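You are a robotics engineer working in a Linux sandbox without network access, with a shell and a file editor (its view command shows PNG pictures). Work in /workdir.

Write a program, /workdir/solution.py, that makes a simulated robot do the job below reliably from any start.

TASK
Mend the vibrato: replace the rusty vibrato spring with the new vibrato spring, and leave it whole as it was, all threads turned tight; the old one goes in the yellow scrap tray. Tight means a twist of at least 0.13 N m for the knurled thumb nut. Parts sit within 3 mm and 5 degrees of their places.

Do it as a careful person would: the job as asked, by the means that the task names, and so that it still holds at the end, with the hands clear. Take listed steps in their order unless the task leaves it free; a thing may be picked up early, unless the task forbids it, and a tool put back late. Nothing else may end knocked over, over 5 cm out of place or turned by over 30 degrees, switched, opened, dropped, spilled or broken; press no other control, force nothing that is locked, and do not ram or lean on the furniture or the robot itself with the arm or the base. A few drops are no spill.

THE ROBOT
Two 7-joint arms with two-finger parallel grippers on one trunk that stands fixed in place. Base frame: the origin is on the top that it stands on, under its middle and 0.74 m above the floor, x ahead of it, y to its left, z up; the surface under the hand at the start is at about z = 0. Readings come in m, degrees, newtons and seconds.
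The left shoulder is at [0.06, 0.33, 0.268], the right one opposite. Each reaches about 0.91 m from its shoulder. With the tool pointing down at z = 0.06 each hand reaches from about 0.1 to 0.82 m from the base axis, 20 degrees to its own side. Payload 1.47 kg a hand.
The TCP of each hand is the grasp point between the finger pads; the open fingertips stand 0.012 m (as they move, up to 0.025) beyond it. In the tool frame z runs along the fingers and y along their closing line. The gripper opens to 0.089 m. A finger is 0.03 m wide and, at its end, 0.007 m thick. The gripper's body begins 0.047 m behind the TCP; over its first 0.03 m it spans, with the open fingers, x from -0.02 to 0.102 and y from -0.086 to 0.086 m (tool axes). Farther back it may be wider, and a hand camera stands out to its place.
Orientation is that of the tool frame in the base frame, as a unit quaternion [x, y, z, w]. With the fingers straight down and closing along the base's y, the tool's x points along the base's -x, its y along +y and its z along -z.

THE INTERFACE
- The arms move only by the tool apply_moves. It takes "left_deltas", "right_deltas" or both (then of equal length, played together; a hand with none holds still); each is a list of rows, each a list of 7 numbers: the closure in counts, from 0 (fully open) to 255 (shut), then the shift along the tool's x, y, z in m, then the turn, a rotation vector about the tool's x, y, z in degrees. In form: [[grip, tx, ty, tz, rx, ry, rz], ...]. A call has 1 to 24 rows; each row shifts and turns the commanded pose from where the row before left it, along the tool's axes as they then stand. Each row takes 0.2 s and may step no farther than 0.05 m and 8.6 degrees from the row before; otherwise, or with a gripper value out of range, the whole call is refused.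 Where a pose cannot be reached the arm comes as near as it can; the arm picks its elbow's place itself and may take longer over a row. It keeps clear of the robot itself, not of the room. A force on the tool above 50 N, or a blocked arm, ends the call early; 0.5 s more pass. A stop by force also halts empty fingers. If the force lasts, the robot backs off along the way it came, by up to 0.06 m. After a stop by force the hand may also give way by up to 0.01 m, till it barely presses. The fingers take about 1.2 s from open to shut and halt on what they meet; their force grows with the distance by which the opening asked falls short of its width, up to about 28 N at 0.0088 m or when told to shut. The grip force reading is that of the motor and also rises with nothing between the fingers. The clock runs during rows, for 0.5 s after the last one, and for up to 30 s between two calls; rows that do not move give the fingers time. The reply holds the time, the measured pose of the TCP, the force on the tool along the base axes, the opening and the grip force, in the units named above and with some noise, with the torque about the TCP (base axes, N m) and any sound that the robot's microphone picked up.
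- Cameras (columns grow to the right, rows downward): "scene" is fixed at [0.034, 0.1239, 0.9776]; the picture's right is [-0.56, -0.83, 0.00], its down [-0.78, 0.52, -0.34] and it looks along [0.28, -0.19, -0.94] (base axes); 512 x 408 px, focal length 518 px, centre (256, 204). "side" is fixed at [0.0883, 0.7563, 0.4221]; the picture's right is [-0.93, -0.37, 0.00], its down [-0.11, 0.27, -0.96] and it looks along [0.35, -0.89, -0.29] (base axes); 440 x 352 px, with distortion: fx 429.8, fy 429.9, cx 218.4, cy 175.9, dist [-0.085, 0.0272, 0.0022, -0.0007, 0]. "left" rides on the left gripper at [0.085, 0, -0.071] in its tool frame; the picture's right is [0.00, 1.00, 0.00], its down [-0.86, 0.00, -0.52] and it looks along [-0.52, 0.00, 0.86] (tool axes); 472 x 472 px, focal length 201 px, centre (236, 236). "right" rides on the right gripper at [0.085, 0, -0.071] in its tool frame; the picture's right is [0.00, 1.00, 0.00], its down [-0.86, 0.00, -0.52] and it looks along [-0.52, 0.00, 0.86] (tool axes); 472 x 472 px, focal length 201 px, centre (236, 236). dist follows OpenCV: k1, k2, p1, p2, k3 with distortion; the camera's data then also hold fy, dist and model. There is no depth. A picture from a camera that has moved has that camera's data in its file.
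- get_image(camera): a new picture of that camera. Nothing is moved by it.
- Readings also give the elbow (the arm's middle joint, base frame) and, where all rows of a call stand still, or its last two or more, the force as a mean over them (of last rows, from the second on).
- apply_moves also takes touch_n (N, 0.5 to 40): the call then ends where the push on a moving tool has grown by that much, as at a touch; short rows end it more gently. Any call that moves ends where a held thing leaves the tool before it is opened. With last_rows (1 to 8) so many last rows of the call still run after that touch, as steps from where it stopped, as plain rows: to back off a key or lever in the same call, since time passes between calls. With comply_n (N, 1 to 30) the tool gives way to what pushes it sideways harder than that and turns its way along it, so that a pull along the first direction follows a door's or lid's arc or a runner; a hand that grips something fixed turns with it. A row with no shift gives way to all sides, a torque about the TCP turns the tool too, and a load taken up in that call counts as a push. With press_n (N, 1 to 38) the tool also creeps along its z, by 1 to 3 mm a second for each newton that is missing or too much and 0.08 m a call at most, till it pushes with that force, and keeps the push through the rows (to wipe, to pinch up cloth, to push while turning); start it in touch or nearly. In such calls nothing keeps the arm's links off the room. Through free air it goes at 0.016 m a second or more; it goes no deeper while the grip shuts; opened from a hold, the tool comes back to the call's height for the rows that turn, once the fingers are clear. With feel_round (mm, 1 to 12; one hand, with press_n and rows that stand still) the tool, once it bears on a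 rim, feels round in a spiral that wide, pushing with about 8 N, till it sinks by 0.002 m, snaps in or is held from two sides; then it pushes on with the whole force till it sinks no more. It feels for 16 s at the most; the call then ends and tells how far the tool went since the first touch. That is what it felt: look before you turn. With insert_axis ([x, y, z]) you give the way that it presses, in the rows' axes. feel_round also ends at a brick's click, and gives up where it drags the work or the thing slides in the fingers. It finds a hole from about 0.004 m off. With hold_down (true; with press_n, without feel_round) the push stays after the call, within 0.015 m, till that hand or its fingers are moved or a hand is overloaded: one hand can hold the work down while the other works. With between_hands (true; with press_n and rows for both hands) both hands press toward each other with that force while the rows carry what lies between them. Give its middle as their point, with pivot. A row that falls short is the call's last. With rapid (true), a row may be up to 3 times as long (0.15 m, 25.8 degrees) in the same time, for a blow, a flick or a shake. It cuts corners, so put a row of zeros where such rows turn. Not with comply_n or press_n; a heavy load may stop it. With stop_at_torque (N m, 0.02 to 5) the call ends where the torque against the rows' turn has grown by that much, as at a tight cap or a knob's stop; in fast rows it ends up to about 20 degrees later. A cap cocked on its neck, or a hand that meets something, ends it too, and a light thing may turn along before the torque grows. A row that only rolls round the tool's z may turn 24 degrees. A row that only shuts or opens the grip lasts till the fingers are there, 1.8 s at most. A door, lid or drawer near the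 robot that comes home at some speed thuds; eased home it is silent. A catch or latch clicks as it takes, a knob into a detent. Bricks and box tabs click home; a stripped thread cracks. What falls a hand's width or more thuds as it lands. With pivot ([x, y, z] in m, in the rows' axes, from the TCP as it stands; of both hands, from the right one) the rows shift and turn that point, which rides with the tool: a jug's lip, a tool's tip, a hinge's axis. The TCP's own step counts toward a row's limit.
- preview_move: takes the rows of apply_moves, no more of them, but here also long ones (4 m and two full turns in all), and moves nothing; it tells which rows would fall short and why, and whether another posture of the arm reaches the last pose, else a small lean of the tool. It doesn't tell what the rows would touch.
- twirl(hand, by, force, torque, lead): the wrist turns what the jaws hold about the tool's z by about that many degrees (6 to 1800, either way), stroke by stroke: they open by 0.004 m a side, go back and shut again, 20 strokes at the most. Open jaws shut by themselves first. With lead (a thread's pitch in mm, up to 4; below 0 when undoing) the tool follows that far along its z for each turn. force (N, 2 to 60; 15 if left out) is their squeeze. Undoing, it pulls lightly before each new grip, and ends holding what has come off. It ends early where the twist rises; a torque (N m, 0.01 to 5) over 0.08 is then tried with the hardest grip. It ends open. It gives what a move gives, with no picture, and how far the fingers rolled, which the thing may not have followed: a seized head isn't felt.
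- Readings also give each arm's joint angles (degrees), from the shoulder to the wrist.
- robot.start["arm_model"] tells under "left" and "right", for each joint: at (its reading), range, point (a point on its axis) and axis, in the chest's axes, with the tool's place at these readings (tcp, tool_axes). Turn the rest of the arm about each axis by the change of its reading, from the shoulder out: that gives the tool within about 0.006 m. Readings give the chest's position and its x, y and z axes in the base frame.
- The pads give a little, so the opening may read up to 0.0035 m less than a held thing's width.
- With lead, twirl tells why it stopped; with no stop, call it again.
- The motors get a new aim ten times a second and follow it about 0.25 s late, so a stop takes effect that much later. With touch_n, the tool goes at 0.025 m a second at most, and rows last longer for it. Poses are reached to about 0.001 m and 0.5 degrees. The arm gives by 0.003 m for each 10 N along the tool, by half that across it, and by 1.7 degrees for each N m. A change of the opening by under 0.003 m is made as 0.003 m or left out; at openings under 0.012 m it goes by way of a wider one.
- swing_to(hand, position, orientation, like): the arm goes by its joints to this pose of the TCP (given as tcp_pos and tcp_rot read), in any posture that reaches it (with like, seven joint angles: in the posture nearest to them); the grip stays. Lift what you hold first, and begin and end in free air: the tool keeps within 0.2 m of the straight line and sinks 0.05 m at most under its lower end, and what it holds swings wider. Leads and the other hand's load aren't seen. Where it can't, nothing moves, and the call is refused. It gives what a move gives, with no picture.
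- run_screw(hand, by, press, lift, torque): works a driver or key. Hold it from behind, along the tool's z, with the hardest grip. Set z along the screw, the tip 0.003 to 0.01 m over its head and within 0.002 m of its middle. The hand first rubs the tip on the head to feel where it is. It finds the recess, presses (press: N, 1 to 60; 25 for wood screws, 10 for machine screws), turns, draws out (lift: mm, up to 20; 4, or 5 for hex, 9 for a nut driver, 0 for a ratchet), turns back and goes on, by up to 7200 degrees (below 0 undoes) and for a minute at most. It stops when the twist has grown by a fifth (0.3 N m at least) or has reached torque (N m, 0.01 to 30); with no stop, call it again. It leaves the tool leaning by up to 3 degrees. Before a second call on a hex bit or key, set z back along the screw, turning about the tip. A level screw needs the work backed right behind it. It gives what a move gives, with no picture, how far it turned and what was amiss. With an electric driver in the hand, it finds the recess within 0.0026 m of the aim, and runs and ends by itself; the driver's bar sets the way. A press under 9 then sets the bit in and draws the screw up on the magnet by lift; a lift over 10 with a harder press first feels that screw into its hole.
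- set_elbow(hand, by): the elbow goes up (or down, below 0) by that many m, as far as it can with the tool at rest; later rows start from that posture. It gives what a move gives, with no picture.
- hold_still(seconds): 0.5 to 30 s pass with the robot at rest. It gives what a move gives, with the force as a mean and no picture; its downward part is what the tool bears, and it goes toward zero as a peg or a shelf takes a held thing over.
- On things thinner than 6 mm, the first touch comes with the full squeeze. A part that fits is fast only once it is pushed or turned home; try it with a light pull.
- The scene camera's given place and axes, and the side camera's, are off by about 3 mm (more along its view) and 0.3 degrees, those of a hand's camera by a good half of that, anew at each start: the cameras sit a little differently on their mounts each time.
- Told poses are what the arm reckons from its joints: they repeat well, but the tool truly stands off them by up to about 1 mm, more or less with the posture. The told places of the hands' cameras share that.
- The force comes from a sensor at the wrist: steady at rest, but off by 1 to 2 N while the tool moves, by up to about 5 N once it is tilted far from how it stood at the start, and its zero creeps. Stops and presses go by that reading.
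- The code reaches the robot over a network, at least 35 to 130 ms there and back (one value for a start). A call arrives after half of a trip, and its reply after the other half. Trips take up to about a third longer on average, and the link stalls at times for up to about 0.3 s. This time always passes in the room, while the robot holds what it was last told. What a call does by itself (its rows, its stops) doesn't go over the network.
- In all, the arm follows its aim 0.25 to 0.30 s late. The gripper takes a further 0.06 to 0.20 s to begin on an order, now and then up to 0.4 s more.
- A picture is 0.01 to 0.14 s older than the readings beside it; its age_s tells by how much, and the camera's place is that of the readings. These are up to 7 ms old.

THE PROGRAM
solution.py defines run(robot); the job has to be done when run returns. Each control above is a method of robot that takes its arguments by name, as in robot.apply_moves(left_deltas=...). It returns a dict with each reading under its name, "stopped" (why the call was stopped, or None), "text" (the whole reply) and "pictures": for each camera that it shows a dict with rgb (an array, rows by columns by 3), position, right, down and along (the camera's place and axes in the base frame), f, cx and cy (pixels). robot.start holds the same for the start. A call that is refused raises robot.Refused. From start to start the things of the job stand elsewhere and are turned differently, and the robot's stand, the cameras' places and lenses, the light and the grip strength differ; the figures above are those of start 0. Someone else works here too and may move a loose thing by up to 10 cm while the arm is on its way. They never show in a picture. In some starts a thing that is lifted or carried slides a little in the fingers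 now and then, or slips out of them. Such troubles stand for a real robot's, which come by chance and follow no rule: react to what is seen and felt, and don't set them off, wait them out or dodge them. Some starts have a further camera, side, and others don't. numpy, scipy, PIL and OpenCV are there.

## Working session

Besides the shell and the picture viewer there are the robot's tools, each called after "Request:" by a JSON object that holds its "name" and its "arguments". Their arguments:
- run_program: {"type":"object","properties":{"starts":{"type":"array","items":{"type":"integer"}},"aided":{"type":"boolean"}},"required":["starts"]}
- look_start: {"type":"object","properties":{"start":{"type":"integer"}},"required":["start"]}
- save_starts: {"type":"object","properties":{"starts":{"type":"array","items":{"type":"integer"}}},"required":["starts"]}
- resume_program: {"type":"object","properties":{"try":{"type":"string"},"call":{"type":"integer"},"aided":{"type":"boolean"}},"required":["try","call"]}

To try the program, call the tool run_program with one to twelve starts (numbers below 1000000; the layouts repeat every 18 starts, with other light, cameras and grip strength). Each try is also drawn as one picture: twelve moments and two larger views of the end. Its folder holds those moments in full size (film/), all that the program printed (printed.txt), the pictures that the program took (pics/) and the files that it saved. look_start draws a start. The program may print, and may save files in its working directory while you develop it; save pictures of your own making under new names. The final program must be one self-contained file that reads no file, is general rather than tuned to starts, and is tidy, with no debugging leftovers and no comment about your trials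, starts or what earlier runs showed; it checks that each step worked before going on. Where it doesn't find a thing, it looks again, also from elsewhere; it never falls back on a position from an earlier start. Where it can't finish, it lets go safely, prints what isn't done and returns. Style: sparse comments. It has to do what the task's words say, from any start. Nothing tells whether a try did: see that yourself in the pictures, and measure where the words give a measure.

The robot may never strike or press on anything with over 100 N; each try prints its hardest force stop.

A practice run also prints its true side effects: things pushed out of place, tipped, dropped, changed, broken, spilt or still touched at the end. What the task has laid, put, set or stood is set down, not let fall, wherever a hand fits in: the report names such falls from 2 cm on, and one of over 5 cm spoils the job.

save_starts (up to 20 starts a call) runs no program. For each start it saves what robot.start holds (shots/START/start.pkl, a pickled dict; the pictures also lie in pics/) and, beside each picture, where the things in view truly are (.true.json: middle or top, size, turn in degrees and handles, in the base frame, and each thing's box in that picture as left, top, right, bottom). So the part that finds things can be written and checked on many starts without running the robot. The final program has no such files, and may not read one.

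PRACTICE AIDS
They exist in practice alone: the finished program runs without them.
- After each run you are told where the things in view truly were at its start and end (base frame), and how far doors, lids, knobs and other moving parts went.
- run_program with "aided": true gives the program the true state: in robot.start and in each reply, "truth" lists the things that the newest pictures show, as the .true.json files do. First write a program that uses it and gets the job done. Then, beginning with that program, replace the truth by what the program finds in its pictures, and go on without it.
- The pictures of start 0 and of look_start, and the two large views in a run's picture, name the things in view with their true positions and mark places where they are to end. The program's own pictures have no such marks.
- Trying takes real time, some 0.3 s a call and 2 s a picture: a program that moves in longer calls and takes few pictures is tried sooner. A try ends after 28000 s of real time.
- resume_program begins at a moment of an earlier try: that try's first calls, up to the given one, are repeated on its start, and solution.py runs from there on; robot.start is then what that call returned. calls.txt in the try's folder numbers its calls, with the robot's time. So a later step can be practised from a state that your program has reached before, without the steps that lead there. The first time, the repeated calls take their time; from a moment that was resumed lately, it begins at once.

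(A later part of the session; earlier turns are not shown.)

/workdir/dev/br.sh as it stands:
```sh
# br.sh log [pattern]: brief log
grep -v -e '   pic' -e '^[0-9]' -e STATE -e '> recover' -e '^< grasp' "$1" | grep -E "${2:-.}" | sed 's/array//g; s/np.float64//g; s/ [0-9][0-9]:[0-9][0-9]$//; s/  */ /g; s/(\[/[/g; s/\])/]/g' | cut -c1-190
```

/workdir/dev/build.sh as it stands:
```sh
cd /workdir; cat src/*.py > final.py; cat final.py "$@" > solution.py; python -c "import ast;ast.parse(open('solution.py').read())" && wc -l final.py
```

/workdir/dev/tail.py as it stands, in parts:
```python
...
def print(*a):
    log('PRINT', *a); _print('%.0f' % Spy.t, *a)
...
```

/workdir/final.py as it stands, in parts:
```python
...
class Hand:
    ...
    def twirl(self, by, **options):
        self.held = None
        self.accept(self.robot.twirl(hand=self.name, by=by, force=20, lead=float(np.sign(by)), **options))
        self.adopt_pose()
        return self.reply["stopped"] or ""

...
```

```bash
cd /workdir && sh dev/br.sh runs/038_start2/log.txt; grep twirl runs/038_start2/log.txt | cut -c1-250; awk '/take_from_stud left vibrato arm/{n++} n==2' runs/038_start2/log.txt | head -30 | cut -c1-200
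```

```text
> take_from_stud left vibrato arm
< register ([0.2791, 0.0778, 0. ], (0.05), [0.316, 0.079, 0.048], -90.0))
> put_on_stud left
< register ([0.2791, 0.0779, 0. ], (0.15), [0.316, 0.079, 0.048], -90.0), 'in hand', [-0.2, -0.1, 20.4], (-90.0, 0), 'thought', [ 0.1, 0. , 20.9])
> seat left 0.0869
< seat 0.0051 
< register ([0.2793, 0.0779, 0. ], (0.11), [0.317, 0.079, 0.048], -90.0))
< stack_height 0.0705 
PRINT skew 19.5 None [(0.060599999999999994), (0.07050000000000001)] ([0.2814, 0.0789, 0.066 ], -69.0, 0)
> take_from_stud left vibrato arm
< register ([0.2795, 0.078 , 0. ], (0.49), [0.317, 0.079, 0.048], -90.0))
> set_down left 
< choose P[0.3882 0.2333 0.0381] 90 0) 
> inspect left vibrato arm S[0.3884 0.2337 0.0173] lean 0 head 90.5 q 1.00)
< inspect S[0.3872 0.2328 0.0171] lean -0 head 90.5 q 0.68 roll -0) ('truth', ([0.3888, 0.234 , 0.017 ], -89.0, 0), 'err', [-1.6, -1.2, 0.1])
> grasp left vibrato arm S[0.3872 0.2328 0.0171] lean -0 head 90.5 q 0.68 roll -0)
< choose P[0.3872 0.2328 0.0381] 90 0) 
> put_on_stud left
< register ([0.279 , 0.0781, 0. ], (-0.01), [0.316, 0.079, 0.048], -90.0), 'in hand', [-1.1, -0.1, 22.6], (-89.0, 1), 'thought', [ 0.2, -0. , 21.8])
> seat left 0.0878
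< seat 0.0012 
< register ([0.2791, 0.0778, 0. ], (0.18), [0.316, 0.079, 0.048], -90.0))
< stack_height 0.0706 
> inspect left washer S[0.3456 0.2052 0.0223] lean 0 head 90.1 q 1.00)
< inspect S[0.3435 0.2032 0.0242] lean 0 head 0.0 q 0.93) ('truth', ([0.345, 0.204, 0.025], -89.0, 0), 'err', [-1.5, -0.8, -0.8])
> grasp left washer S[0.3435 0.2032 0.0242] lean 0 head 0.0 q 0.93)
< choose P[0.3435 0.2032 0.0447] 90 0) 
> put_on_stud left
< register ([0.2788, 0.0782, 0. ], (0.24), [0.316, 0.079, 0.048], -90.0), 'in hand', [-0.7, -0.2, 20.1], (-90.0, 1), 'thought', [ 0. , 0. , 20.2])
> seat left 0.0927
< seat -0.0002 
< register ([0.2789, 0.0781, 0. ], (0.21), [0.316, 0.079, 0.048], -90.0))
< stack_height 0.074 
> inspect left thumb nut S[0.3451 0.2049 0.0172] lean 0 head 60.2 q 1.00)
< inspect S[0.3429 0.2036 0.0175] lean 0 head 0.0 q 0.82) ('truth', ([0.344, 0.204, 0.018], 60.0, 0), 'err', [-1.1, -0.4, -0.5])
> grasp left thumb nut S[0.3429 0.2036 0.0175] lean 0 head 0.0 q 0.82)
< choose P[0.3429 0.2036 0.0385] 90 0) 
> put_on_stud left
< register ([0.279 , 0.0781, 0. ], (0.11), [0.316, 0.079, 0.048], -90.0), 'in hand', [-0.1, 0.1, 20.5], (60.0, 0), 'thought', [ 0.7, 0. , 21.1])
> seat left 0.1066
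< seat -0.0004 
> tighten left
< tighten True 
< register ([0.2797, 0.079 , 0. ], (-0.57), [0.317, 0.079, 0.048], -91.0))
< stack_height 0.0845 
PRINT The vibrato is mended.
REAL 295.3774631023407 2.438042346
247    l 619.6 twirl 0 {'by': 1500} [0.2797, 0.0794, 0.103] Fz 0.6 op 0.0325 J [50, -13, -1, 153, 0, 40, -161]  ['fingers rolled: 1020.0', 'strokes: 7']
249    l 690.2 twirl 0 {'by': 1500} [0.2805, 0.0794, 0.1012] Fz 0.6 op 0.0318 J [48, -13, 0, 154, 0, 39, -161]  ['fingers rolled: 1080.0', 'strokes: 7']
251    l 724.2 twirl 0 {'by': 1500} [0.2809, 0.0792, 0.1033] Fz 0.6 op 0.0325 J [26, -14, 22, 153, 8, 40, 3] the twist at the wrist rose to the torque asked for ['fingers rolled: 184.0', 'strokes: 4']
> take_from_stud left vibrato arm 50:12
170    l 451.9 apply 1  [0.2794, 0.078, 0.132] Fz 0.4 op 0.0889 J [36, -18, 12, 152, 5, 46, -45]  
171    pic 171_left
< register  (array([0.2795, 0.078 , 0.    ]), np.float64(0.49), ([0.317, 0.079, 0.048], -90.0))
172    l 453.6 apply 1  [0.2794, 0.078, 0.1319] Fz 0.4 op 0.0339 J [36, -18, 12, 152, 5, 46, -45]  
173    l 455.3 apply 6 {'touch_n': 3} [0.2789, 0.078, 0.1026] Fz 0.5 op 0.0339 J [33, -14, 16, 154, 6, 39, -25]  
174    l 457.7 apply 9 {'touch_n': 3.0} [0.2797, 0.0775, 0.0862] Fz 0.4 op 0.0339 J [33, -11, 16, 155, 5, 36, -25]  
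175    l 459.1 apply 1  [0.2806, 0.0777, 0.0866] Fz 0.4 op 0.022 J [33, -11, 16, 155, 5, 36, -24]  
176    l 461.3 apply 8  [0.2785, 0.0781, 0.1317] Fz -0.2 op 0.022 J [34, -18, 15, 152, 7, 45, -26]  
> set_down left  50:20
< choose P([0.3882 0.2333 0.0381] 90 0) 
178    l 463.6 apply 5  [0.3872, 0.2322, 0.1316] Fz -0.2 op 0.022 J [23, -16, -6, 151, -2, 45, -70]  
179    l 468.4 apply 17 {'touch_n': 3} [0.3877, 0.2333, 0.0504] Fz 0.0 op 0.022 J [23, -3, -7, 155, 0, 27, -72]  
180    l 470.7 apply 16 {'touch_n': 3.0} [0.3884, 0.2329, 0.0384] Fz 1.0 op 0.022 J [23, 0, -7, 155, 0, 25, -72] stopped in row 9 (left hand): TOUCH; the commanded pose now lies on the row's line, a 
181    l 471.9 apply 1  [0.3884, 0.233, 0.0383] Fz 0.5 op 0.0336 J [23, 0, -7, 155, 0, 25, -73]  
182    l 473.4 apply 5  [0.388, 0.2334, 0.132] Fz 0.4 op 0.0336 J [22, -16, -6, 151, -2, 45, -71]  
STATE 182
> inspect left vibrato arm S([0.3884 0.2337 0.0173] lean 0 head 90.5 q 1.00) 50:30
183    l 475.0 apply 4  [0.2876, 0.3134, 0.1314] Fz 0.6 op 0.0889 J [13, -46, -11, 170, -9, 55, -78]  
184    pic 184_left
185    l 476.8 apply 5  [0.4861, 0.3154, 0.1309] Fz 0.6 op 0.0889 J [19, 0, -17, 134, 0, 46, -88]  
186    pic 186_left
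< inspect S([0.3872 0.2328 0.0171] lean -0 head 90.5 q 0.68 roll -0) ('truth', (array([0.3888, 0.234 , 0.017 ]), -89.0, 0), 'err', array([-1.6, -1.2,  0.1]))
> grasp left vibrato arm S([0.3872 0.2328 0.0171] lean -0 head 90.5 q 0.68 roll -0) 50:33
< choose P([0.3872 0.2328 0.0381] 90 0) 
188    l 478.7 apply 4  [0.3871, 0.2331, 0.1323] Fz 0.4 op 0.0347 J [24, -16, -8, 151, -3, 45, -70]  
189    l 482.3 apply 15 {'touch_n': 3} [0.3871, 0.2335, 0.059] Fz 0.5 op 0.0347 J [24, -4, -8, 155, -1, 29, -72]  
190    l 485.1 apply 11 {'touch_n': 3.0} [0.3872, 0.2329, 0.0389] Fz 0.6 op 0.0347 J [25, 0, -8, 155, 0, 25, -72]  
191    l 486.5 apply 1  [0.3871, 0.233, 0.0389] Fz 0.7 op 0.022 J [25, 0, -8, 155, 0, 25, -72]  
192    l 489.0 apply 10  [0.3863, 0.2329, 0.1327] Fz -0.2 op 0.022 J [24, -17, -7, 151, -3, 45, -70]  
```

```bash
cd /workdir && sh dev/build.sh && cp solution.py dev/good_039.py
```

```text
1387 final.py
```

Request:
{"name": "run_program", "arguments": {"starts": [100,101,102,103,104,105,106,107,108,109,110,111]}}

```text
start 100: the program ran to its end; ended at 692 s after 228 calls; force stops 0; side effects: none; picture: runs/039_start100/film.png
truly, at the start (base frame, m): new vibrato spring middle [0.193, -0.119, 0.011], turned 90.0 degrees; vibrato arm middle [0.282, 0.123, 0.066], turned -90.0 degrees; fibre washer middle [0.282, 0.08, 0.072], turned -90.0 degrees; knurled thumb nut middle [0.282, 0.08, 0.079], turned -90.0 degrees; rusty vibrato spring middle [0.282, 0.08, 0.048], turned -90.0 degrees; scrap tray top [0.303, -0.155, 0.016], turned -90.0 degrees; yellow scrap tray middle [0.303, -0.155, 0.024], turned -90.0 degrees; vibrato leaflet middle [0.612, 0.127, 0.133], turned -91.0 degrees; vibrato tailpiece middle [0.318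, 0.08, 0.048], turned -90.0 degrees; grey work board middle [0.333, 0.09, 0.012], turned -90.0 degrees
truly, at the end (base frame, m): new vibrato spring middle [0.282, 0.081, 0.048], turned 164.0 degrees; vibrato arm middle [0.283, 0.124, 0.066], turned -91.0 degrees; fibre washer middle [0.282, 0.08, 0.072], turned -90.0 degrees; knurled thumb nut middle [0.282, 0.08, 0.079], turned 76.0 degrees; rusty vibrato spring middle [0.304, -0.155, 0.029], turned -90.0 degrees; scrap tray top [0.303, -0.155, 0.016], turned -90.0 degrees; polishing cloth middle [0.196, -0.48, 0.018], its own corners [[0.13, -0.416, 0.001], [0.102, -0.496, 0.023], [0.252, -0.476, 0.001], [0.221, -0.374, 0.001]], 25% lying open; yellow scrap tray middle [0.303, -0.155, 0.024], turned -90.0 degrees; folded red t-shirt middle [0.172, -0.742, 0.029], turned -89.0 degrees; folded red t-shirt middle [0.179, -0.739, 0.009], turned -91.0 degrees
Setback: the grip missed the vibrato arm.
The vibrato is mended.

start 101: the program ran to its end; ended at 668 s after 216 calls; force stops 0; side effects: none; picture: runs/039_start101/film.png
truly, at the start (base frame, m): new vibrato spring middle [0.211, -0.093, 0.013], turned -34.0 degrees; vibrato arm middle [0.282, 0.123, 0.066], turned -90.0 degrees; fibre washer middle [0.282, 0.08, 0.072], turned -90.0 degrees; knurled thumb nut middle [0.282, 0.08, 0.079], turned -90.0 degrees; rusty vibrato spring middle [0.282, 0.08, 0.048], turned -90.0 degrees; scrap tray top [0.303, -0.155, 0.016], turned -90.0 degrees; vibrato leaflet middle [0.602, 0.119, 0.133], turned -81.0 degrees; vibrato tailpiece middle [0.318, 0.08, 0.048], turned -90.0 degrees; grey work board middle [0.333, 0.09, 0.012], turned -90.0 degrees; yellow scrap tray middle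 [0.303, -0.155, 0.024], turned -90.0 degrees
truly, at the end (base frame, m): new vibrato spring middle [0.282, 0.08, 0.048], turned 55.0 degrees; vibrato arm middle [0.282, 0.123, 0.066], turned -90.0 degrees; fibre washer middle [0.282, 0.08, 0.072], turned -90.0 degrees; knurled thumb nut middle [0.282, 0.08, 0.079], turned 77.0 degrees; rusty vibrato spring middle [0.303, -0.155, 0.029], turned -90.0 degrees; scrap tray top [0.303, -0.155, 0.016], turned -90.0 degrees; polishing cloth middle [0.196, -0.48, 0.018], its own corners [[0.13, -0.416, 0.001], [0.101, -0.496, 0.023], [0.252, -0.476, 0.001], [0.221, -0.374, 0.001]], 25% lying open; yellow scrap tray middle [0.303, -0.155, 0.024], turned -90.0 degrees; folded red t-shirt middle [0.172, -0.742, 0.029], turned -89.0 degrees; folded red t-shirt middle [0.179, -0.739, 0.009], turned -91.0 degrees
The vibrato is mended.

start 102: the program ran to its end; ended at 622 s after 199 calls; force stops 0; side effects: none; picture: runs/039_start102/film.png
truly, at the start (base frame, m): new vibrato spring middle [0.194, -0.117, 0.013], turned -28.0 degrees; vibrato arm middle [0.282, 0.123, 0.066], turned -90.0 degrees; fibre washer middle [0.282, 0.08, 0.072], turned -90.0 degrees; knurled thumb nut middle [0.282, 0.08, 0.079], turned -90.0 degrees; rusty vibrato spring middle [0.282, 0.08, 0.048], turned -90.0 degrees; scrap tray top [0.303, -0.155, 0.016], turned -90.0 degrees; vibrato leaflet middle [0.616, 0.095, 0.133], turned -89.0 degrees; vibrato tailpiece middle [0.318, 0.08, 0.048], turned -90.0 degrees; grey work board middle [0.333, 0.09, 0.012], turned -90.0 degrees; yellow scrap tray middle [0.303, -0.155, 0.024], turned -90.0 degrees
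truly, at the end (base frame, m): new vibrato spring middle [0.282, 0.08, 0.048], turned -27.0 degrees; vibrato arm middle [0.282, 0.122, 0.066], turned -90.0 degrees; fibre washer middle [0.282, 0.079, 0.072], turned -90.0 degrees; knurled thumb nut middle [0.282, 0.08, 0.079], turned 78.0 degrees; rusty vibrato spring middle [0.303, -0.155, 0.029], turned -90.0 degrees; scrap tray top [0.303, -0.155, 0.016], turned -90.0 degrees; polishing cloth middle [0.196, -0.48, 0.018], its own corners [[0.13, -0.416, 0.001], [0.101, -0.496, 0.023], [0.252, -0.476, 0.001], [0.221, -0.374, 0.001]], 25% lying open; yellow scrap tray middle [0.303, -0.155, 0.024], turned -90.0 degrees; folded red t-shirt middle [0.172, -0.742, 0.029], turned -89.0 degrees; folded red t-shirt middle [0.179, -0.739, 0.009], turned -91.0 degrees
The vibrato is mended.

start 103: the program ran to its end; ended at 666 s after 211 calls; force stops 0; side effects: none; picture: runs/039_start103/film.png
truly, at the start (base frame, m): new vibrato spring middle [0.233, -0.084, 0.025], turned -43.0 degrees; vibrato arm middle [0.282, 0.123, 0.066], turned -90.0 degrees; fibre washer middle [0.282, 0.08, 0.072], turned -90.0 degrees; knurled thumb nut middle [0.282, 0.08, 0.079], turned -90.0 degrees; rusty vibrato spring middle [0.282, 0.08, 0.048], turned -90.0 degrees; scrap tray top [0.303, -0.155, 0.016], turned -90.0 degrees; vibrato leaflet middle [0.603, -0.011, 0.133], turned -88.0 degrees; yellow scrap tray middle [0.303, -0.155, 0.024], turned -90.0 degrees; vibrato tailpiece middle [0.318, 0.08, 0.048], turned -90.0 degrees; grey work board middle [0.333, 0.09, 0.012], turned -90.0 degrees
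truly, at the end (base frame, m): new vibrato spring middle [0.282, 0.081, 0.048], turned -44.0 degrees; vibrato arm middle [0.283, 0.124, 0.066], turned -90.0 degrees; fibre washer middle [0.282, 0.081, 0.072], turned -90.0 degrees; knurled thumb nut middle [0.282, 0.081, 0.079], turned 78.0 degrees; rusty vibrato spring middle [0.303, -0.153, 0.029], turned -90.0 degrees; scrap tray top [0.303, -0.154, 0.016], turned -90.0 degrees; polishing cloth middle [0.196, -0.48, 0.018], its own corners [[0.13, -0.416, 0.001], [0.102, -0.496, 0.023], [0.252, -0.476, 0.001], [0.221, -0.374, 0.001]], 25% lying open; yellow scrap tray middle [0.303, -0.154, 0.024], turned -90.0 degrees; folded red t-shirt middle [0.172, -0.742, 0.029], turned -89.0 degrees; folded red t-shirt middle [0.179, -0.739, 0.009], turned -91.0 degrees
The vibrato is mended.

start 104: the program ran to its end; ended at 700 s after 225 calls; force stops 0; side effects: none; picture: runs/039_start104/film.png
truly, at the start (base frame, m): new vibrato spring middle [0.334, -0.171, 0.025], turned 41.0 degrees; vibrato arm middle [0.282, 0.023, 0.066], turned -90.0 degrees; fibre washer middle [0.282, -0.02, 0.072], turned -90.0 degrees; knurled thumb nut middle [0.282, -0.02, 0.079], turned -90.0 degrees; rusty vibrato spring middle [0.282, -0.02, 0.048], turned -90.0 degrees; scrap tray top [0.303, -0.255, 0.016], turned -90.0 degrees; vibrato tailpiece middle [0.318, -0.02, 0.048], turned -90.0 degrees; vibrato leaflet middle [0.615, 0.024, 0.133], turned -91.0 degrees; grey work board middle [0.333, -0.01, 0.012], turned -90.0 degrees; yellow scrap tray middle [0.303, -0.255, 0.024], turned -90.0 degrees
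truly, at the end (base frame, m): new vibrato spring middle [0.282, -0.021, 0.048], turned 60.0 degrees; vibrato arm middle [0.282, 0.023, 0.066], turned -90.0 degrees; fibre washer middle [0.281, -0.021, 0.072], turned -92.0 degrees; knurled thumb nut middle [0.281, -0.02, 0.079], turned -103.0 degrees; rusty vibrato spring middle [0.302, -0.255, 0.029], turned -90.0 degrees; scrap tray top [0.303, -0.255, 0.016], turned -90.0 degrees; polishing cloth middle [0.196, -0.58, 0.018], its own corners [[0.13, -0.516, 0.001], [0.102, -0.596, 0.023], [0.252, -0.576, 0.001], [0.221, -0.474, 0.001]], 25% lying open; yellow scrap tray middle [0.303, -0.255, 0.024], turned -90.0 degrees
Setback: the grip missed the new spring.
The vibrato is mended.

start 105: the program ran to its end; ended at 728 s after 259 calls; force stops 0; side effects: none; picture: runs/039_start105/film.png
truly, at the start (base frame, m): new vibrato spring middle [0.273, -0.065, 0.025], turned -90.0 degrees; vibrato arm middle [0.282, 0.123, 0.066], turned -90.0 degrees; fibre washer middle [0.282, 0.08, 0.072], turned -90.0 degrees; knurled thumb nut middle [0.282, 0.08, 0.079], turned -90.0 degrees; rusty vibrato spring middle [0.282, 0.08, 0.048], turned -90.0 degrees; scrap tray top [0.258, -0.163, 0.016], turned -116.0 degrees; vibrato tailpiece middle [0.318, 0.08, 0.048], turned -90.0 degrees; grey work board middle [0.333, 0.09, 0.012], turned -90.0 degrees; vibrato leaflet middle [0.625, 0.102, 0.133], turned -88.0 degrees; yellow scrap tray middle [0.258, -0.163, 0.024], turned -116.0 degrees
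truly, at the end (base frame, m): new vibrato spring middle [0.282, 0.081, 0.048], turned -90.0 degrees; vibrato arm middle [0.282, 0.123, 0.066], turned -90.0 degrees; fibre washer middle [0.282, 0.08, 0.072], turned -90.0 degrees; knurled thumb nut middle [0.282, 0.08, 0.079], turned 64.0 degrees; rusty vibrato spring middle [0.26, -0.161, 0.029], turned -90.0 degrees; scrap tray top [0.258, -0.163, 0.016], turned -116.0 degrees; polishing cloth middle [0.196, -0.48, 0.018], its own corners [[0.13, -0.416, 0.001], [0.101, -0.496, 0.023], [0.252, -0.476, 0.001], [0.221, -0.374, 0.001]], 25% lying open; yellow scrap tray middle [0.258, -0.163, 0.024], turned -116.0 degrees; folded red t-shirt middle [0.172, -0.742, 0.029], turned -89.0 degrees; folded red t-shirt middle [0.179, -0.739, 0.009], turned -91.0 degrees
Setback: the grip missed the thumb nut.
Setback: the thumb nut slipped out of the fingers.
The vibrato is mended.

start 106: the program ran to its end; ended at 641 s after 210 calls; force stops 0; side effects: none; picture: runs/039_start106/film.png
truly, at the start (base frame, m): new vibrato spring middle [0.347, -0.078, 0.025], turned 136.0 degrees; vibrato arm middle [0.282, 0.123, 0.066], turned -90.0 degrees; fibre washer middle [0.282, 0.08, 0.072], turned -90.0 degrees; knurled thumb nut middle [0.282, 0.08, 0.079], turned -90.0 degrees; rusty vibrato spring middle [0.282, 0.08, 0.048], turned -90.0 degrees; scrap tray top [0.235, -0.153, 0.016], turned 153.0 degrees; vibrato tailpiece middle [0.318, 0.08, 0.048], turned -90.0 degrees; grey work board middle [0.333, 0.09, 0.012], turned -90.0 degrees; vibrato leaflet middle [0.619, 0.096, 0.133], turned -87.0 degrees; yellow scrap tray middle [0.235, -0.153, 0.024], turned 153.0 degrees
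truly, at the end (base frame, m): new vibrato spring middle [0.281, 0.079, 0.048], turned 135.0 degrees; vibrato arm middle [0.282, 0.123, 0.066], turned -91.0 degrees; fibre washer middle [0.281, 0.08, 0.072], turned -90.0 degrees; knurled thumb nut middle [0.282, 0.08, 0.079], turned 78.0 degrees; rusty vibrato spring middle [0.235, -0.151, 0.029], turned -90.0 degrees; scrap tray top [0.236, -0.153, 0.016], turned 153.0 degrees; polishing cloth middle [0.196, -0.48, 0.018], its own corners [[0.13, -0.416, 0.001], [0.102, -0.496, 0.023], [0.252, -0.476, 0.001], [0.221, -0.374, 0.001]], 25% lying open; yellow scrap tray middle [0.236, -0.153, 0.024], turned 153.0 degrees; folded red t-shirt middle [0.172, -0.742, 0.029], turned -89.0 degrees; folded red t-shirt middle [0.179, -0.739, 0.009], turned -91.0 degrees
The vibrato is mended.

start 107: the program ran to its end; ended at 679 s after 219 calls; force stops 0; side effects: none; picture: runs/039_start107/film.png
truly, at the start (base frame, m): new vibrato spring middle [0.193, -0.138, 0.011], turned 88.0 degrees; vibrato arm middle [0.282, 0.123, 0.066], turned -90.0 degrees; fibre washer middle [0.282, 0.08, 0.072], turned -90.0 degrees; knurled thumb nut middle [0.282, 0.08, 0.079], turned -90.0 degrees; rusty vibrato spring middle [0.282, 0.08, 0.048], turned -90.0 degrees; scrap tray top [0.303, -0.155, 0.016], turned -90.0 degrees; vibrato leaflet middle [0.606, 0.084, 0.133], turned -93.0 degrees; vibrato tailpiece middle [0.318, 0.08, 0.048], turned -90.0 degrees; grey work board middle [0.333, 0.09, 0.012], turned -90.0 degrees; yellow scrap tray middle [0.303, -0.155, 0.024], turned -90.0 degrees
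truly, at the end (base frame, m): new vibrato spring middle [0.281, 0.08, 0.048], turned -165.0 degrees; vibrato arm middle [0.282, 0.123, 0.066], turned -90.0 degrees; fibre washer middle [0.282, 0.08, 0.072], turned -90.0 degrees; knurled thumb nut middle [0.281, 0.08, 0.079], turned 78.0 degrees; rusty vibrato spring middle [0.303, -0.155, 0.029], turned -90.0 degrees; scrap tray top [0.303, -0.155, 0.016], turned -90.0 degrees; polishing cloth middle [0.196, -0.48, 0.018], its own corners [[0.13, -0.416, 0.001], [0.102, -0.496, 0.023], [0.252, -0.476, 0.001], [0.221, -0.374, 0.001]], 25% lying open; yellow scrap tray middle [0.303, -0.155, 0.024], turned -90.0 degrees; folded red t-shirt middle [0.172, -0.742, 0.029], turned -89.0 degrees; folded red t-shirt middle [0.179, -0.739, 0.009], turned -91.0 degrees
The vibrato is mended.

start 108: the program ran to its end; ended at 691 s after 224 calls; force stops 0; side effects: none; picture: runs/039_start108/film.png
truly, at the start (base frame, m): new vibrato spring middle [0.208, -0.142, 0.013], turned -145.0 degrees; vibrato arm middle [0.282, 0.073, 0.066], turned -90.0 degrees; fibre washer middle [0.282, 0.03, 0.072], turned -90.0 degrees; knurled thumb nut middle [0.282, 0.03, 0.079], turned -90.0 degrees; rusty vibrato spring middle [0.282, 0.03, 0.048], turned -90.0 degrees; scrap tray top [0.303, -0.205, 0.016], turned -90.0 degrees; yellow scrap tray middle [0.303, -0.205, 0.024], turned -90.0 degrees; vibrato tailpiece middle [0.318, 0.03, 0.048], turned -90.0 degrees; vibrato leaflet middle [0.608, 0.068, 0.133], turned -85.0 degrees; grey work board middle [0.333, 0.04, 0.012], turned -90.0 degrees
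truly, at the end (base frame, m): new vibrato spring middle [0.283, 0.031, 0.048], turned -55.0 degrees; vibrato arm middle [0.282, 0.073, 0.066], turned -91.0 degrees; fibre washer middle [0.282, 0.03, 0.072], turned -90.0 degrees; knurled thumb nut middle [0.282, 0.03, 0.079], turned 75.0 degrees; rusty vibrato spring middle [0.304, -0.204, 0.029], turned -90.0 degrees; scrap tray top [0.303, -0.205, 0.016], turned -90.0 degrees; polishing cloth middle [0.196, -0.53, 0.018], its own corners [[0.13, -0.466, 0.001], [0.102, -0.546, 0.023], [0.252, -0.526, 0.001], [0.221, -0.424, 0.001]], 25% lying open; yellow scrap tray middle [0.303, -0.205, 0.024], turned -90.0 degrees
Setback: the grip missed the vibrato arm.
The vibrato is mended.

start 109: the program ran to its end; ended at 655 s after 225 calls; force stops 0; side effects: none; picture: runs/039_start109/film.png
truly, at the start (base frame, m): new vibrato spring middle [0.126, -0.115, 0.013], turned -8.0 degrees; vibrato arm middle [0.232, 0.073, 0.066], turned -90.0 degrees; fibre washer middle [0.232, 0.03, 0.072], turned -90.0 degrees; knurled thumb nut middle [0.232, 0.03, 0.079], turned -90.0 degrees; rusty vibrato spring middle [0.232, 0.03, 0.048], turned -90.0 degrees; scrap tray top [0.253, -0.205, 0.016], turned -90.0 degrees; vibrato leaflet middle [0.568, 0.077, 0.133], turned -89.0 degrees; yellow scrap tray middle [0.253, -0.205, 0.024], turned -90.0 degrees; vibrato tailpiece middle [0.268, 0.03, 0.048], turned -90.0 degrees; grey work board middle [0.283, 0.04, 0.012], turned -90.0 degrees
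truly, at the end (base frame, m): new vibrato spring middle [0.232, 0.03, 0.048], turned 15.0 degrees; vibrato arm middle [0.231, 0.074, 0.066], turned -90.0 degrees; fibre washer middle [0.231, 0.03, 0.072], turned -89.0 degrees; knurled thumb nut middle [0.231, 0.03, 0.079], turned 42.0 degrees; rusty vibrato spring middle [0.254, -0.205, 0.029], turned -90.0 degrees; scrap tray top [0.253, -0.205, 0.016], turned -90.0 degrees; polishing cloth middle [0.146, -0.53, 0.018], its own corners [[0.08, -0.466, 0.001], [0.052, -0.546, 0.023], [0.202, -0.526, 0.001], [0.171, -0.424, 0.001]], 25% lying open; yellow scrap tray middle [0.253, -0.205, 0.024], turned -90.0 degrees
Setback: the grip missed the new spring.
The vibrato is mended.

start 110: the program ran to its end; ended at 640 s after 200 calls; force stops 0; side effects: none; picture: runs/039_start110/film.png
truly, at the start (base frame, m): new vibrato spring middle [0.296, -0.081, 0.025], turned -116.0 degrees; vibrato arm middle [0.282, 0.123, 0.066], turned -90.0 degrees; fibre washer middle [0.282, 0.08, 0.072], turned -90.0 degrees; knurled thumb nut middle [0.282, 0.08, 0.079], turned -90.0 degrees; rusty vibrato spring middle [0.282, 0.08, 0.048], turned -90.0 degrees; scrap tray top [0.303, -0.155, 0.016], turned -90.0 degrees; yellow scrap tray middle [0.303, -0.155, 0.024], turned -90.0 degrees; vibrato tailpiece middle [0.318, 0.08, 0.048], turned -90.0 degrees; grey work board middle [0.333, 0.09, 0.012], turned -90.0 degrees; vibrato leaflet middle [0.623, 0.118, 0.133], turned -91.0 degrees
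truly, at the end (base frame, m): new vibrato spring middle [0.283, 0.081, 0.048], turned -116.0 degrees; vibrato arm middle [0.283, 0.124, 0.066], turned -90.0 degrees; fibre washer middle [0.283, 0.08, 0.072], turned -90.0 degrees; knurled thumb nut middle [0.283, 0.081, 0.079], turned 52.0 degrees; rusty vibrato spring middle [0.303, -0.154, 0.029], turned -90.0 degrees; scrap tray top [0.303, -0.155, 0.016], turned -90.0 degrees; polishing cloth middle [0.196, -0.48, 0.018], its own corners [[0.13, -0.416, 0.001], [0.101, -0.496, 0.023], [0.252, -0.476, 0.001], [0.221, -0.374, 0.001]], 25% lying open; yellow scrap tray middle [0.303, -0.155, 0.024], turned -90.0 degrees; folded red t-shirt middle [0.172, -0.742, 0.029], turned -89.0 degrees; folded red t-shirt middle [0.179, -0.739, 0.009], turned -91.0 degrees
The vibrato is mended.

start 111: the program ran to its end; ended at 694 s after 222 calls; force stops 0; side effects: none; picture: runs/039_start111/film.png
truly, at the start (base frame, m): new vibrato spring middle [0.236, -0.175, 0.025], turned 178.0 degrees; vibrato arm middle [0.232, 0.023, 0.066], turned -90.0 degrees; fibre washer middle [0.232, -0.02, 0.072], turned -90.0 degrees; knurled thumb nut middle [0.232, -0.02, 0.079], turned -90.0 degrees; rusty vibrato spring middle [0.232, -0.02, 0.048], turned -90.0 degrees; scrap tray top [0.253, -0.255, 0.016], turned -90.0 degrees; vibrato leaflet middle [0.555, 0.027, 0.133], turned -90.0 degrees; vibrato tailpiece middle [0.268, -0.02, 0.048], turned -90.0 degrees; yellow scrap tray middle [0.253, -0.255, 0.024], turned -90.0 degrees; grey work board middle [0.283, -0.01, 0.012], turned -90.0 degrees; polishing cloth middle [0.146, -0.58, 0.018], its own corners [[0.08, -0.516, 0.001], [0.051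, -0.596, 0.023], [0.202, -0.576, 0.001], [0.171, -0.474, 0.001]], 25% lying open
truly, at the end (base frame, m): new vibrato spring middle [0.232, -0.018, 0.048], turned 178.0 degrees; vibrato arm middle [0.233, 0.026, 0.066], turned -90.0 degrees; fibre washer middle [0.233, -0.018, 0.072], turned -89.0 degrees; knurled thumb nut middle [0.232, -0.018, 0.079], turned 49.0 degrees; rusty vibrato spring middle [0.254, -0.253, 0.029], turned -90.0 degrees; scrap tray top [0.254, -0.254, 0.016], turned -90.0 degrees; polishing cloth middle [0.146, -0.58, 0.018], its own corners [[0.08, -0.516, 0.001], [0.051, -0.596, 0.023], [0.202, -0.576, 0.001], [0.171, -0.474, 0.001]], 25% lying open; yellow scrap tray middle [0.254, -0.254, 0.024], turned -90.0 degrees
Setback: the grip missed the vibrato arm.
The vibrato is mended.
```

```bash
cd /workdir; ls runs/039_start109 runs/039_start109/film; ls runs/039_start109/pics | tr '\n' ' '; cat runs/039_start109/printed.txt; grep -n twirl runs/039_start1{09,10,11}/calls.txt
```

```text
runs/039_start109:
calls.txt
film
film.png
pics
printed.txt
solution.py

runs/039_start109/film:
00_0s.png
01_14s.png
02_26s.png
03_42s.png
04_187s.png
05_243s.png
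06_274s.png
07_320s.png
08_375s.png
09_439s.png
10_547s.png
11_655s.png
000_left.json 000_left.png 000_right.json 000_right.png 000_scene.json 000_scene.png 000_side.json 000_side.png 004_scene.json 004_scene.png 006_left.json 006_left.png 009_left.json 009_left.png 011_left.json 011_left.png 014_left.json 014_left.png 019_right.json 019_right.png 023_right.json 023_right.png 025_right.json 025_right.png 029_scene.json 029_scene.png 031_left.json 031_left.png 053_left.json 053_left.png 068_left.json 068_left.png 084_right.json 084_right.png 092_right.json 092_right.png 101_right.json 101_right.png 103_right.json 103_right.png 106_right.json 106_right.png 109_scene.json 109_scene.png 113_right.json 113_right.png 116_right.json 116_right.png 125_right.json 125_right.png 128_right.json 128_right.png 130_right.json 130_right.png 132_right.json 132_right.png 134_right.json 134_right.png 136_right.json 136_right.png 138_right.json 138_right.png 147_right.json 147_right.png 157_right.json 157_right.png 165_left.json 165_left.png 168_left.json 168_left.png 176_left.json 176_left.png 184_left.json 184_left.png 190_left.json 190_left.png 192_left.json 192_left.png 201_left.json 201_left.png 211_left.json 211_left.png 218_left.json 218_left.png 220_left.json 220_left.png 222_left.json 222_left.png 230_left.json 230_left.png 245_left.json 245_left.png Setback: the grip missed the new spring.
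The vibrato is mended.
runs/039_start109/calls.txt:29:29 115.3 s twirl
runs/039_start109/calls.txt:30:30 187.3 s twirl
runs/039_start109/calls.txt:31:31 217.8 s twirl
runs/039_start109/calls.txt:212:212 547.3 s twirl
runs/039_start109/calls.txt:214:214 607.8 s twirl
runs/039_start109/calls.txt:216:216 642.8 s twirl
runs/039_start110/calls.txt:31:31 124.9 s twirl
runs/039_start110/calls.txt:32:32 197.1 s twirl
runs/039_start110/calls.txt:33:33 227.5 s twirl
runs/039_start110/calls.txt:187:187 531.5 s twirl
runs/039_start110/calls.txt:189:189 592.2 s twirl
runs/039_start110/calls.txt:191:191 629.1 s twirl
runs/039_start111/calls.txt:28:28 117.0 s twirl
runs/039_start111/calls.txt:29:29 191.6 s twirl
runs/039_start111/calls.txt:30:30 221.8 s twirl
runs/039_start111/calls.txt:209:209 585.5 s twirl
runs/039_start111/calls.txt:211:211 647.1 s twirl
runs/039_start111/calls.txt:213:213 682.3 s twirl
```

View /workdir/runs/039_start111/film.png

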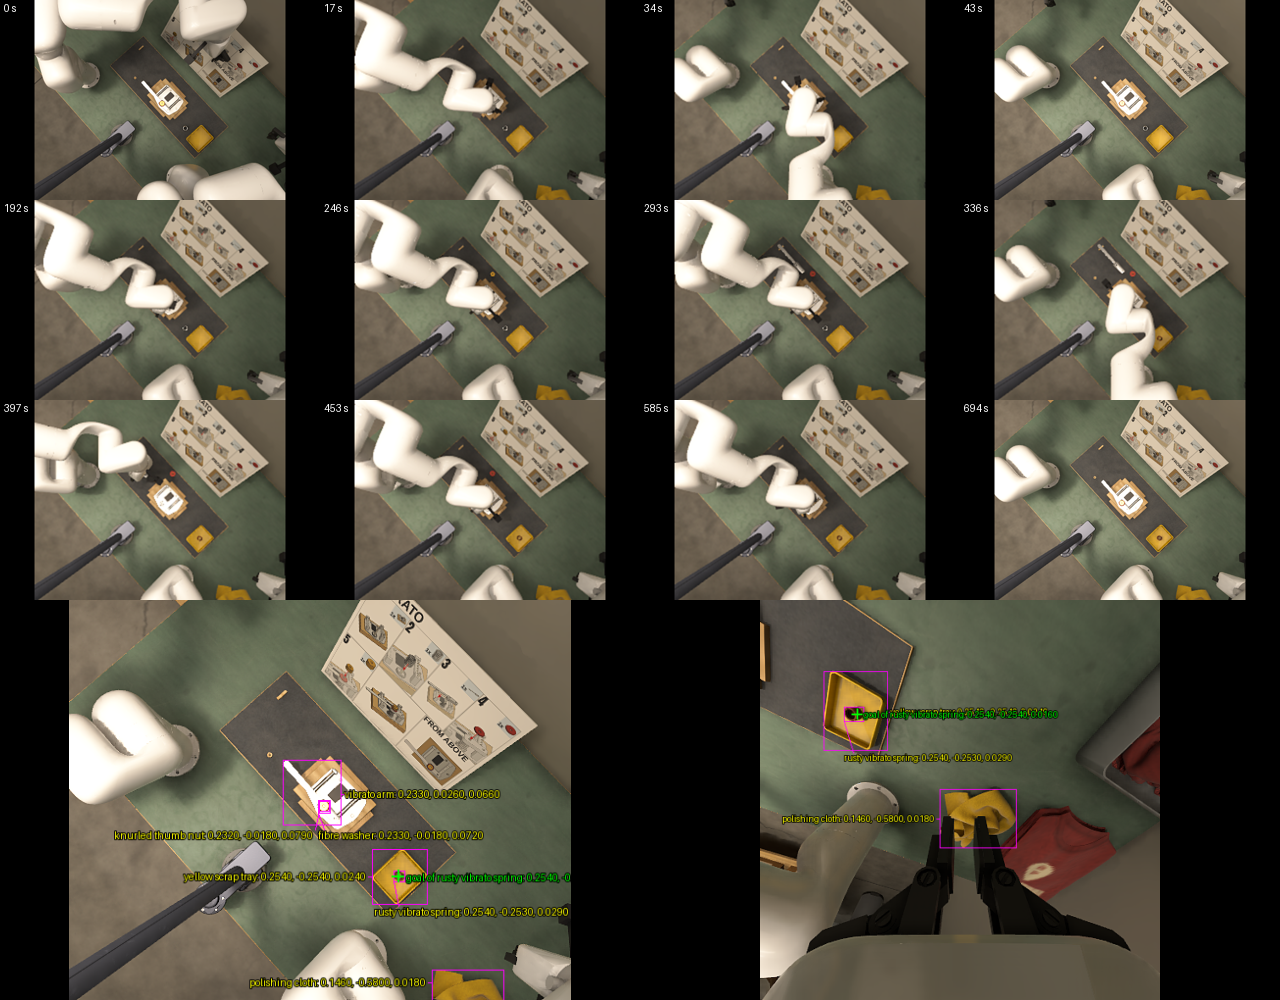

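```bash
cd /workdir && sed -n 200,222p runs/039_start111/calls.txt | tr '\n' ';'; cat > solution.py <<'E'
import numpy as np
def run(robot):
    print(robot.start['text'][-900:])
    z = [255, 0, 0, 0, 0, 0, 0]
    r = robot.apply_moves(left_deltas=[z]); print(r['left_opening'], r['left_ft_torque'], r['left_tcp_pos'])
    for k in range(14):
        r = robot.apply_moves(left_deltas=[[255, 0, 0, 0, 0, 0, -0.6 if k < 8 else -3]]); print(k, r['left_ft_torque'], round(r['left_joint angles'][6], 1), r['left_opening'])
E
```

```text
200 512.6 s apply_moves;201 514.0 s apply_moves;202 516.7 s apply_moves;203 518.1 s apply_moves;204 518.3 s get_image;205 519.2 s apply_moves;206 520.2 s apply_moves;207 521.1 s apply_moves;208 523.3 s apply_moves;209 585.5 s twirl;210 586.9 s apply_moves;211 647.1 s twirl;212 648.5 s apply_moves;213 682.3 s twirl;214 683.4 s apply_moves;215 684.7 s apply_moves;216 684.9 s get_image;217 686.7 s apply_moves;218 687.6 s apply_moves;219 689.1 s apply_moves;220 690.2 s apply_moves;221 691.1 s apply_moves;222 694.4 s apply_moves;
```

Request:
{"name": "resume_program", "arguments": {"try": "039_start111", "call": 213, "aided": true}}

```text
start 111: the program ran to its end; ended at 696 s after 15 calls; force stops 0; side effects: vb nut is still touched; picture: runs/040_start111/film.png
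truly, at the start (base frame, m): new vibrato spring middle [0.236, -0.175, 0.025], turned 178.0 degrees; vibrato arm middle [0.232, 0.023, 0.066], turned -90.0 degrees; fibre washer middle [0.232, -0.02, 0.072], turned -90.0 degrees; knurled thumb nut middle [0.232, -0.02, 0.079], turned -90.0 degrees; rusty vibrato spring middle [0.232, -0.02, 0.048], turned -90.0 degrees; scrap tray top [0.253, -0.255, 0.016], turned -90.0 degrees; vibrato leaflet middle [0.555, 0.027, 0.133], turned -90.0 degrees; vibrato tailpiece middle [0.268, -0.02, 0.048], turned -90.0 degrees; yellow scrap tray middle [0.253, -0.255, 0.024], turned -90.0 degrees; grey work board middle [0.283, -0.01, 0.012], turned -90.0 degrees; polishing cloth middle [0.146, -0.58, 0.018], its own corners [[0.08, -0.516, 0.001], [0.051, -0.596, 0.023], [0.202, -0.576, 0.001], [0.171, -0.474, 0.001]], 25% lying open
truly, at the end (base frame, m): new vibrato spring middle [0.232, -0.018, 0.048], turned 178.0 degrees; vibrato arm middle [0.233, 0.026, 0.066], turned -90.0 degrees; fibre washer middle [0.233, -0.018, 0.072], turned -89.0 degrees; knurled thumb nut middle [0.232, -0.018, 0.079], turned 58.0 degrees; rusty vibrato spring middle [0.254, -0.253, 0.029], turned -90.0 degrees; scrap tray top [0.254, -0.254, 0.016], turned -90.0 degrees; vibrato tailpiece middle [0.268, -0.018, 0.048], turned -90.0 degrees; grey work board middle [0.284, -0.008, 0.012], turned -90.0 degrees; yellow scrap tray middle [0.254, -0.254, 0.024], turned -90.0 degrees; vibrato leaflet middle [0.555, 0.027, 0.133], turned -90.0 degrees; polishing cloth middle [0.146, -0.58, 0.018], its own corners [[0.08, -0.516, 0.001], [0.051, -0.596, 0.023], [0.202, -0.576, 0.001], [0.171, -0.474, 0.001]], 25% lying open
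time_s: 682.3
left_tcp_pos: [0.2331, -0.0177, 0.102]
left_tcp_rot: [0.812, -0.583, -0.005, 0.002]
left_contact_force: [0.1, -0.1, 0.1]
left_mean force: [0.2, -0.17, 0.02]
left_ft_torque: [0.0, 0.01, 0.0]
left_opening: 0.032
left_finger_force: 0.2
left_joint angles: [33.1, -3.8, 30.3, 143.6, 3.6, 40.1, -10.6]
left_elbow: [0.0672, 0.2941, 0.5629]
right_tcp_pos: [0.2981, -0.4505, 0.3005]
right_tcp_rot: [0.967, 0.255, 0.0, 0.0]
right_contact_force: [0.0, 0.2, 0.2]
right_mean force: [0.06, 0.2, 0.09]
right_ft_torque: [-0.04, 0.02, -0.01]
right_opening: 0.014
right_finger_force: 0.1
right_joint angles: [-7.7, -43.9, -13.3, 140.5, -9.3, 82.8, -45.7]
right_elbow: [-0.1069, -0.3201, 0.5141]
chest position: [-0.0, 0.0001, 0.268]
chest axes: [[1.0, 0.0, 0.0], [0.0, 1.0, 0.0], [0.0, 0.0, 1.0]]
fingers rolled: 257.0
strokes: 4
stopped: the twist at the wrist rose to the torque asked for
0.022 [0.01, 0.02, -0.01] [0.2331, -0.0177, 0.102]
0 [0.01, -0.03, -0.14] -10.3 0.022
1 [0.01, 0.03, -0.12] -9.8 0.022
2 [0.02, 0.0, -0.13] -9.3 0.022
3 [0.04, -0.07, -0.09] -8.8 0.0216
4 [0.02, -0.06, -0.11] -8.2 0.0216
5 [0.01, -0.03, -0.11] -7.6 0.0216
6 [0.01, -0.04, -0.12] -7.0 0.0216
7 [0.02, 0.01, -0.03] -6.5 0.0216
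8 [0.0, -0.03, -0.07] -3.2 0.0216
9 [0.02, -0.03, -0.06] -0.4 0.0212
10 [0.06, -0.01, -0.1] 2.8 0.0208
11 [0.01, -0.03, -0.15] 5.6 0.0208
12 [-0.01, 0.0, -0.14] 8.4 0.0208
13 [-0.03, 0.0, -0.15] 11.5 0.0208
```

```bash
cd /workdir && cat > solution.py <<'E'
import numpy as np
def run(robot):
    def nut():
        r = robot.get_image(camera='left')
        return [(t['yaw'], t['centre'][2]) for t in r['truth'] if 'nut' in t['name']]
    print('start', nut())
    for q in (0.13, 0.16, 0.19, 0.22, 0.25, 0.28, 0.32, 0.36, 0.4):
        r = robot.twirl(hand='left', by=90, force=20, torque=q, lead=1.0)
        print(q, [l for l in r['text'].split('\n') if l.startswith(('fingers', 'strokes', 'stopped', 'sound', 'heard'))], nut())
E
```

```text
(no output)
```

Request:
{"name": "resume_program", "arguments": {"try": "039_start111", "call": 213, "aided": true}}

```text
start 111: the program ran to its end; ended at 809 s after 19 calls; force stops 0; side effects: none; picture: runs/041_start111/film.png
truly, at the start (base frame, m): new vibrato spring middle [0.236, -0.175, 0.025], turned 178.0 degrees; vibrato arm middle [0.232, 0.023, 0.066], turned -90.0 degrees; fibre washer middle [0.232, -0.02, 0.072], turned -90.0 degrees; knurled thumb nut middle [0.232, -0.02, 0.079], turned -90.0 degrees; rusty vibrato spring middle [0.232, -0.02, 0.048], turned -90.0 degrees; scrap tray top [0.253, -0.255, 0.016], turned -90.0 degrees; vibrato leaflet middle [0.555, 0.027, 0.133], turned -90.0 degrees; vibrato tailpiece middle [0.268, -0.02, 0.048], turned -90.0 degrees; yellow scrap tray middle [0.253, -0.255, 0.024], turned -90.0 degrees; grey work board middle [0.283, -0.01, 0.012], turned -90.0 degrees; polishing cloth middle [0.146, -0.58, 0.018], its own corners [[0.08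, -0.516, 0.001], [0.051, -0.596, 0.023], [0.202, -0.576, 0.001], [0.171, -0.474, 0.001]], 25% lying open
truly, at the end (base frame, m): new vibrato spring middle [0.233, -0.017, 0.048], turned 177.0 degrees; vibrato arm middle [0.234, 0.026, 0.066], turned -92.0 degrees; fibre washer middle [0.233, -0.018, 0.072], turned -91.0 degrees; knurled thumb nut middle [0.233, -0.017, 0.079], turned 40.0 degrees; rusty vibrato spring middle [0.254, -0.253, 0.029], turned -90.0 degrees; scrap tray top [0.254, -0.254, 0.016], turned -90.0 degrees; vibrato tailpiece middle [0.269, -0.018, 0.048], turned -91.0 degrees; grey work board middle [0.284, -0.008, 0.012], turned -90.0 degrees; yellow scrap tray middle [0.254, -0.254, 0.024], turned -90.0 degrees; vibrato leaflet middle [0.555, 0.027, 0.133], turned -90.0 degrees; polishing cloth middle [0.146, -0.58, 0.018], its own corners [[0.08, -0.516, 0.001], [0.051, -0.596, 0.023], [0.202, -0.576, 0.001], [0.171, -0.474, 0.001]], 25% lying open
start [(49.0, 0.079)]
0.13 ['fingers rolled: 0.0', 'strokes: 2', 'stopped: the twist at the wrist rose to the torque asked for'] [(49.0, 0.079)]
0.16 ['fingers rolled: 1.0', 'strokes: 2', 'stopped: the twist at the wrist rose to the torque asked for'] [(49.0, 0.079)]
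0.19 ['fingers rolled: 1.0', 'strokes: 2', 'stopped: the twist at the wrist rose to the torque asked for'] [(49.0, 0.079)]
0.22 ['fingers rolled: 21.0', 'strokes: 2', 'stopped: the twist at the wrist rose to the torque asked for'] [(46.0, 0.079)]
0.25 ['fingers rolled: 1.0', 'strokes: 2', 'stopped: the twist at the wrist rose to the torque asked for'] [(42.0, 0.079)]
0.28 ['fingers rolled: 1.0', 'strokes: 2', 'stopped: the twist at the wrist rose to the torque asked for'] [(42.0, 0.079)]
0.32 ['fingers rolled: 58.0', 'strokes: 2', 'stopped: the twist at the wrist rose to the torque asked for'] [(41.0, 0.079)]
0.36 ['fingers rolled: 90.0', 'strokes: 2'] [(40.0, 0.079)]
0.4 ['fingers rolled: 90.0', 'strokes: 3'] [(40.0, 0.079)]
```

```bash
cd /workdir && sh dev/build.sh; for s in 100 104 105 108 109 111; do echo $s $(ls runs/039_start$s/pics | grep png | sed 's/.png//' | tail -n +12 | tr '\n' ' '); done
```

```text
1387 final.py
100 027_right 032_scene 034_left 056_left 070_left 087_right 095_right 104_right 106_right 108_right 111_scene 113_right 115_right 130_right 132_right 141_right 150_right 159_left 162_left 170_left 172_left 181_left 190_left 196_left 198_left 206_left 215_left 221_left 223_left 225_left 234_left 250_left
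104 025_right 029_scene 031_left 052_left 066_left 083_right 091_right 100_right 102_right 104_right 107_scene 109_right 111_right 119_right 121_right 124_right 126_right 128_right 130_right 132_right 141_right 149_right 158_left 160_left 169_left 180_left 186_left 188_left 197_left 207_left 214_left 216_left 218_left 226_left 246_left
105 025_right 030_scene 032_left 054_left 069_left 085_right 093_right 102_right 104_right 106_right 109_scene 111_right 113_right 122_right 130_right 140_left 142_left 151_left 161_left 168_left 170_left 178_left 188_left 194_left 196_left 198_left 207_left 209_left 211_left 213_left 215_left 217_left 219_left 221_left 231_left 234_right 236_right 254_left 256_left 258_left 267_left 281_left
108 024_right 028_scene 030_left 052_left 067_left 083_right 092_right 101_right 103_right 105_right 108_scene 110_right 112_right 127_right 129_right 138_right 148_right 157_left 159_left 168_left 170_left 179_left 186_left 193_left 195_left 203_left 212_left 218_left 220_left 222_left 231_left 245_left
109 025_right 029_scene 031_left 053_left 068_left 084_right 092_right 101_right 103_right 106_right 109_scene 113_right 116_right 125_right 128_right 130_right 132_right 134_right 136_right 138_right 147_right 157_right 165_left 168_left 176_left 184_left 190_left 192_left 201_left 211_left 218_left 220_left 222_left 230_left 245_left
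111 024_right 028_scene 030_left 051_left 066_left 080_left 088_left 097_left 099_left 101_left 104_scene 106_right 108_right 117_right 126_right 135_left 137_left 146_left 148_left 163_left 165_left 174_left 185_left 191_left 193_left 202_left 209_left 215_left 217_left 220_left 228_left 243_left
```

```bash
cd /workdir && cat > dev/pm.py <<'E'
import sys,cv2,numpy as np
out,cols,size=sys.argv[1],int(sys.argv[2]),int(sys.argv[3]);ims=[]
for f in sys.argv[4:]:
    im=cv2.imread(f);s=size/max(im.shape[:2]);im=cv2.resize(im,None,fx=s,fy=s,interpolation=cv2.INTER_AREA)
    cv2.putText(im,f.split('start')[-1].replace('pics/','')[:-4],(3,14),0,0.5,(0,255,255),1);ims.append(im)
W=np.zeros((size*((len(ims)+cols-1)//cols),size*cols,3),np.uint8)
for k,i in enumerate(ims):W[k//cols*size:k//cols*size+i.shape[0],k%cols*size:k%cols*size+i.shape[1]]=i
cv2.imwrite(out,W)
E
R=runs/039_start; python dev/pm.py v.png 4 330 ${R}100/pics/{159,170}_left.png ${R}108/pics/{157,168}_left.png ${R}111/pics/{135,146}_left.png ${R}104/pics/{109,119}_right.png ${R}109/pics/{113,125}_right.png ${R}105/pics/{196,207}_left.png
```

```text
(no output)
```

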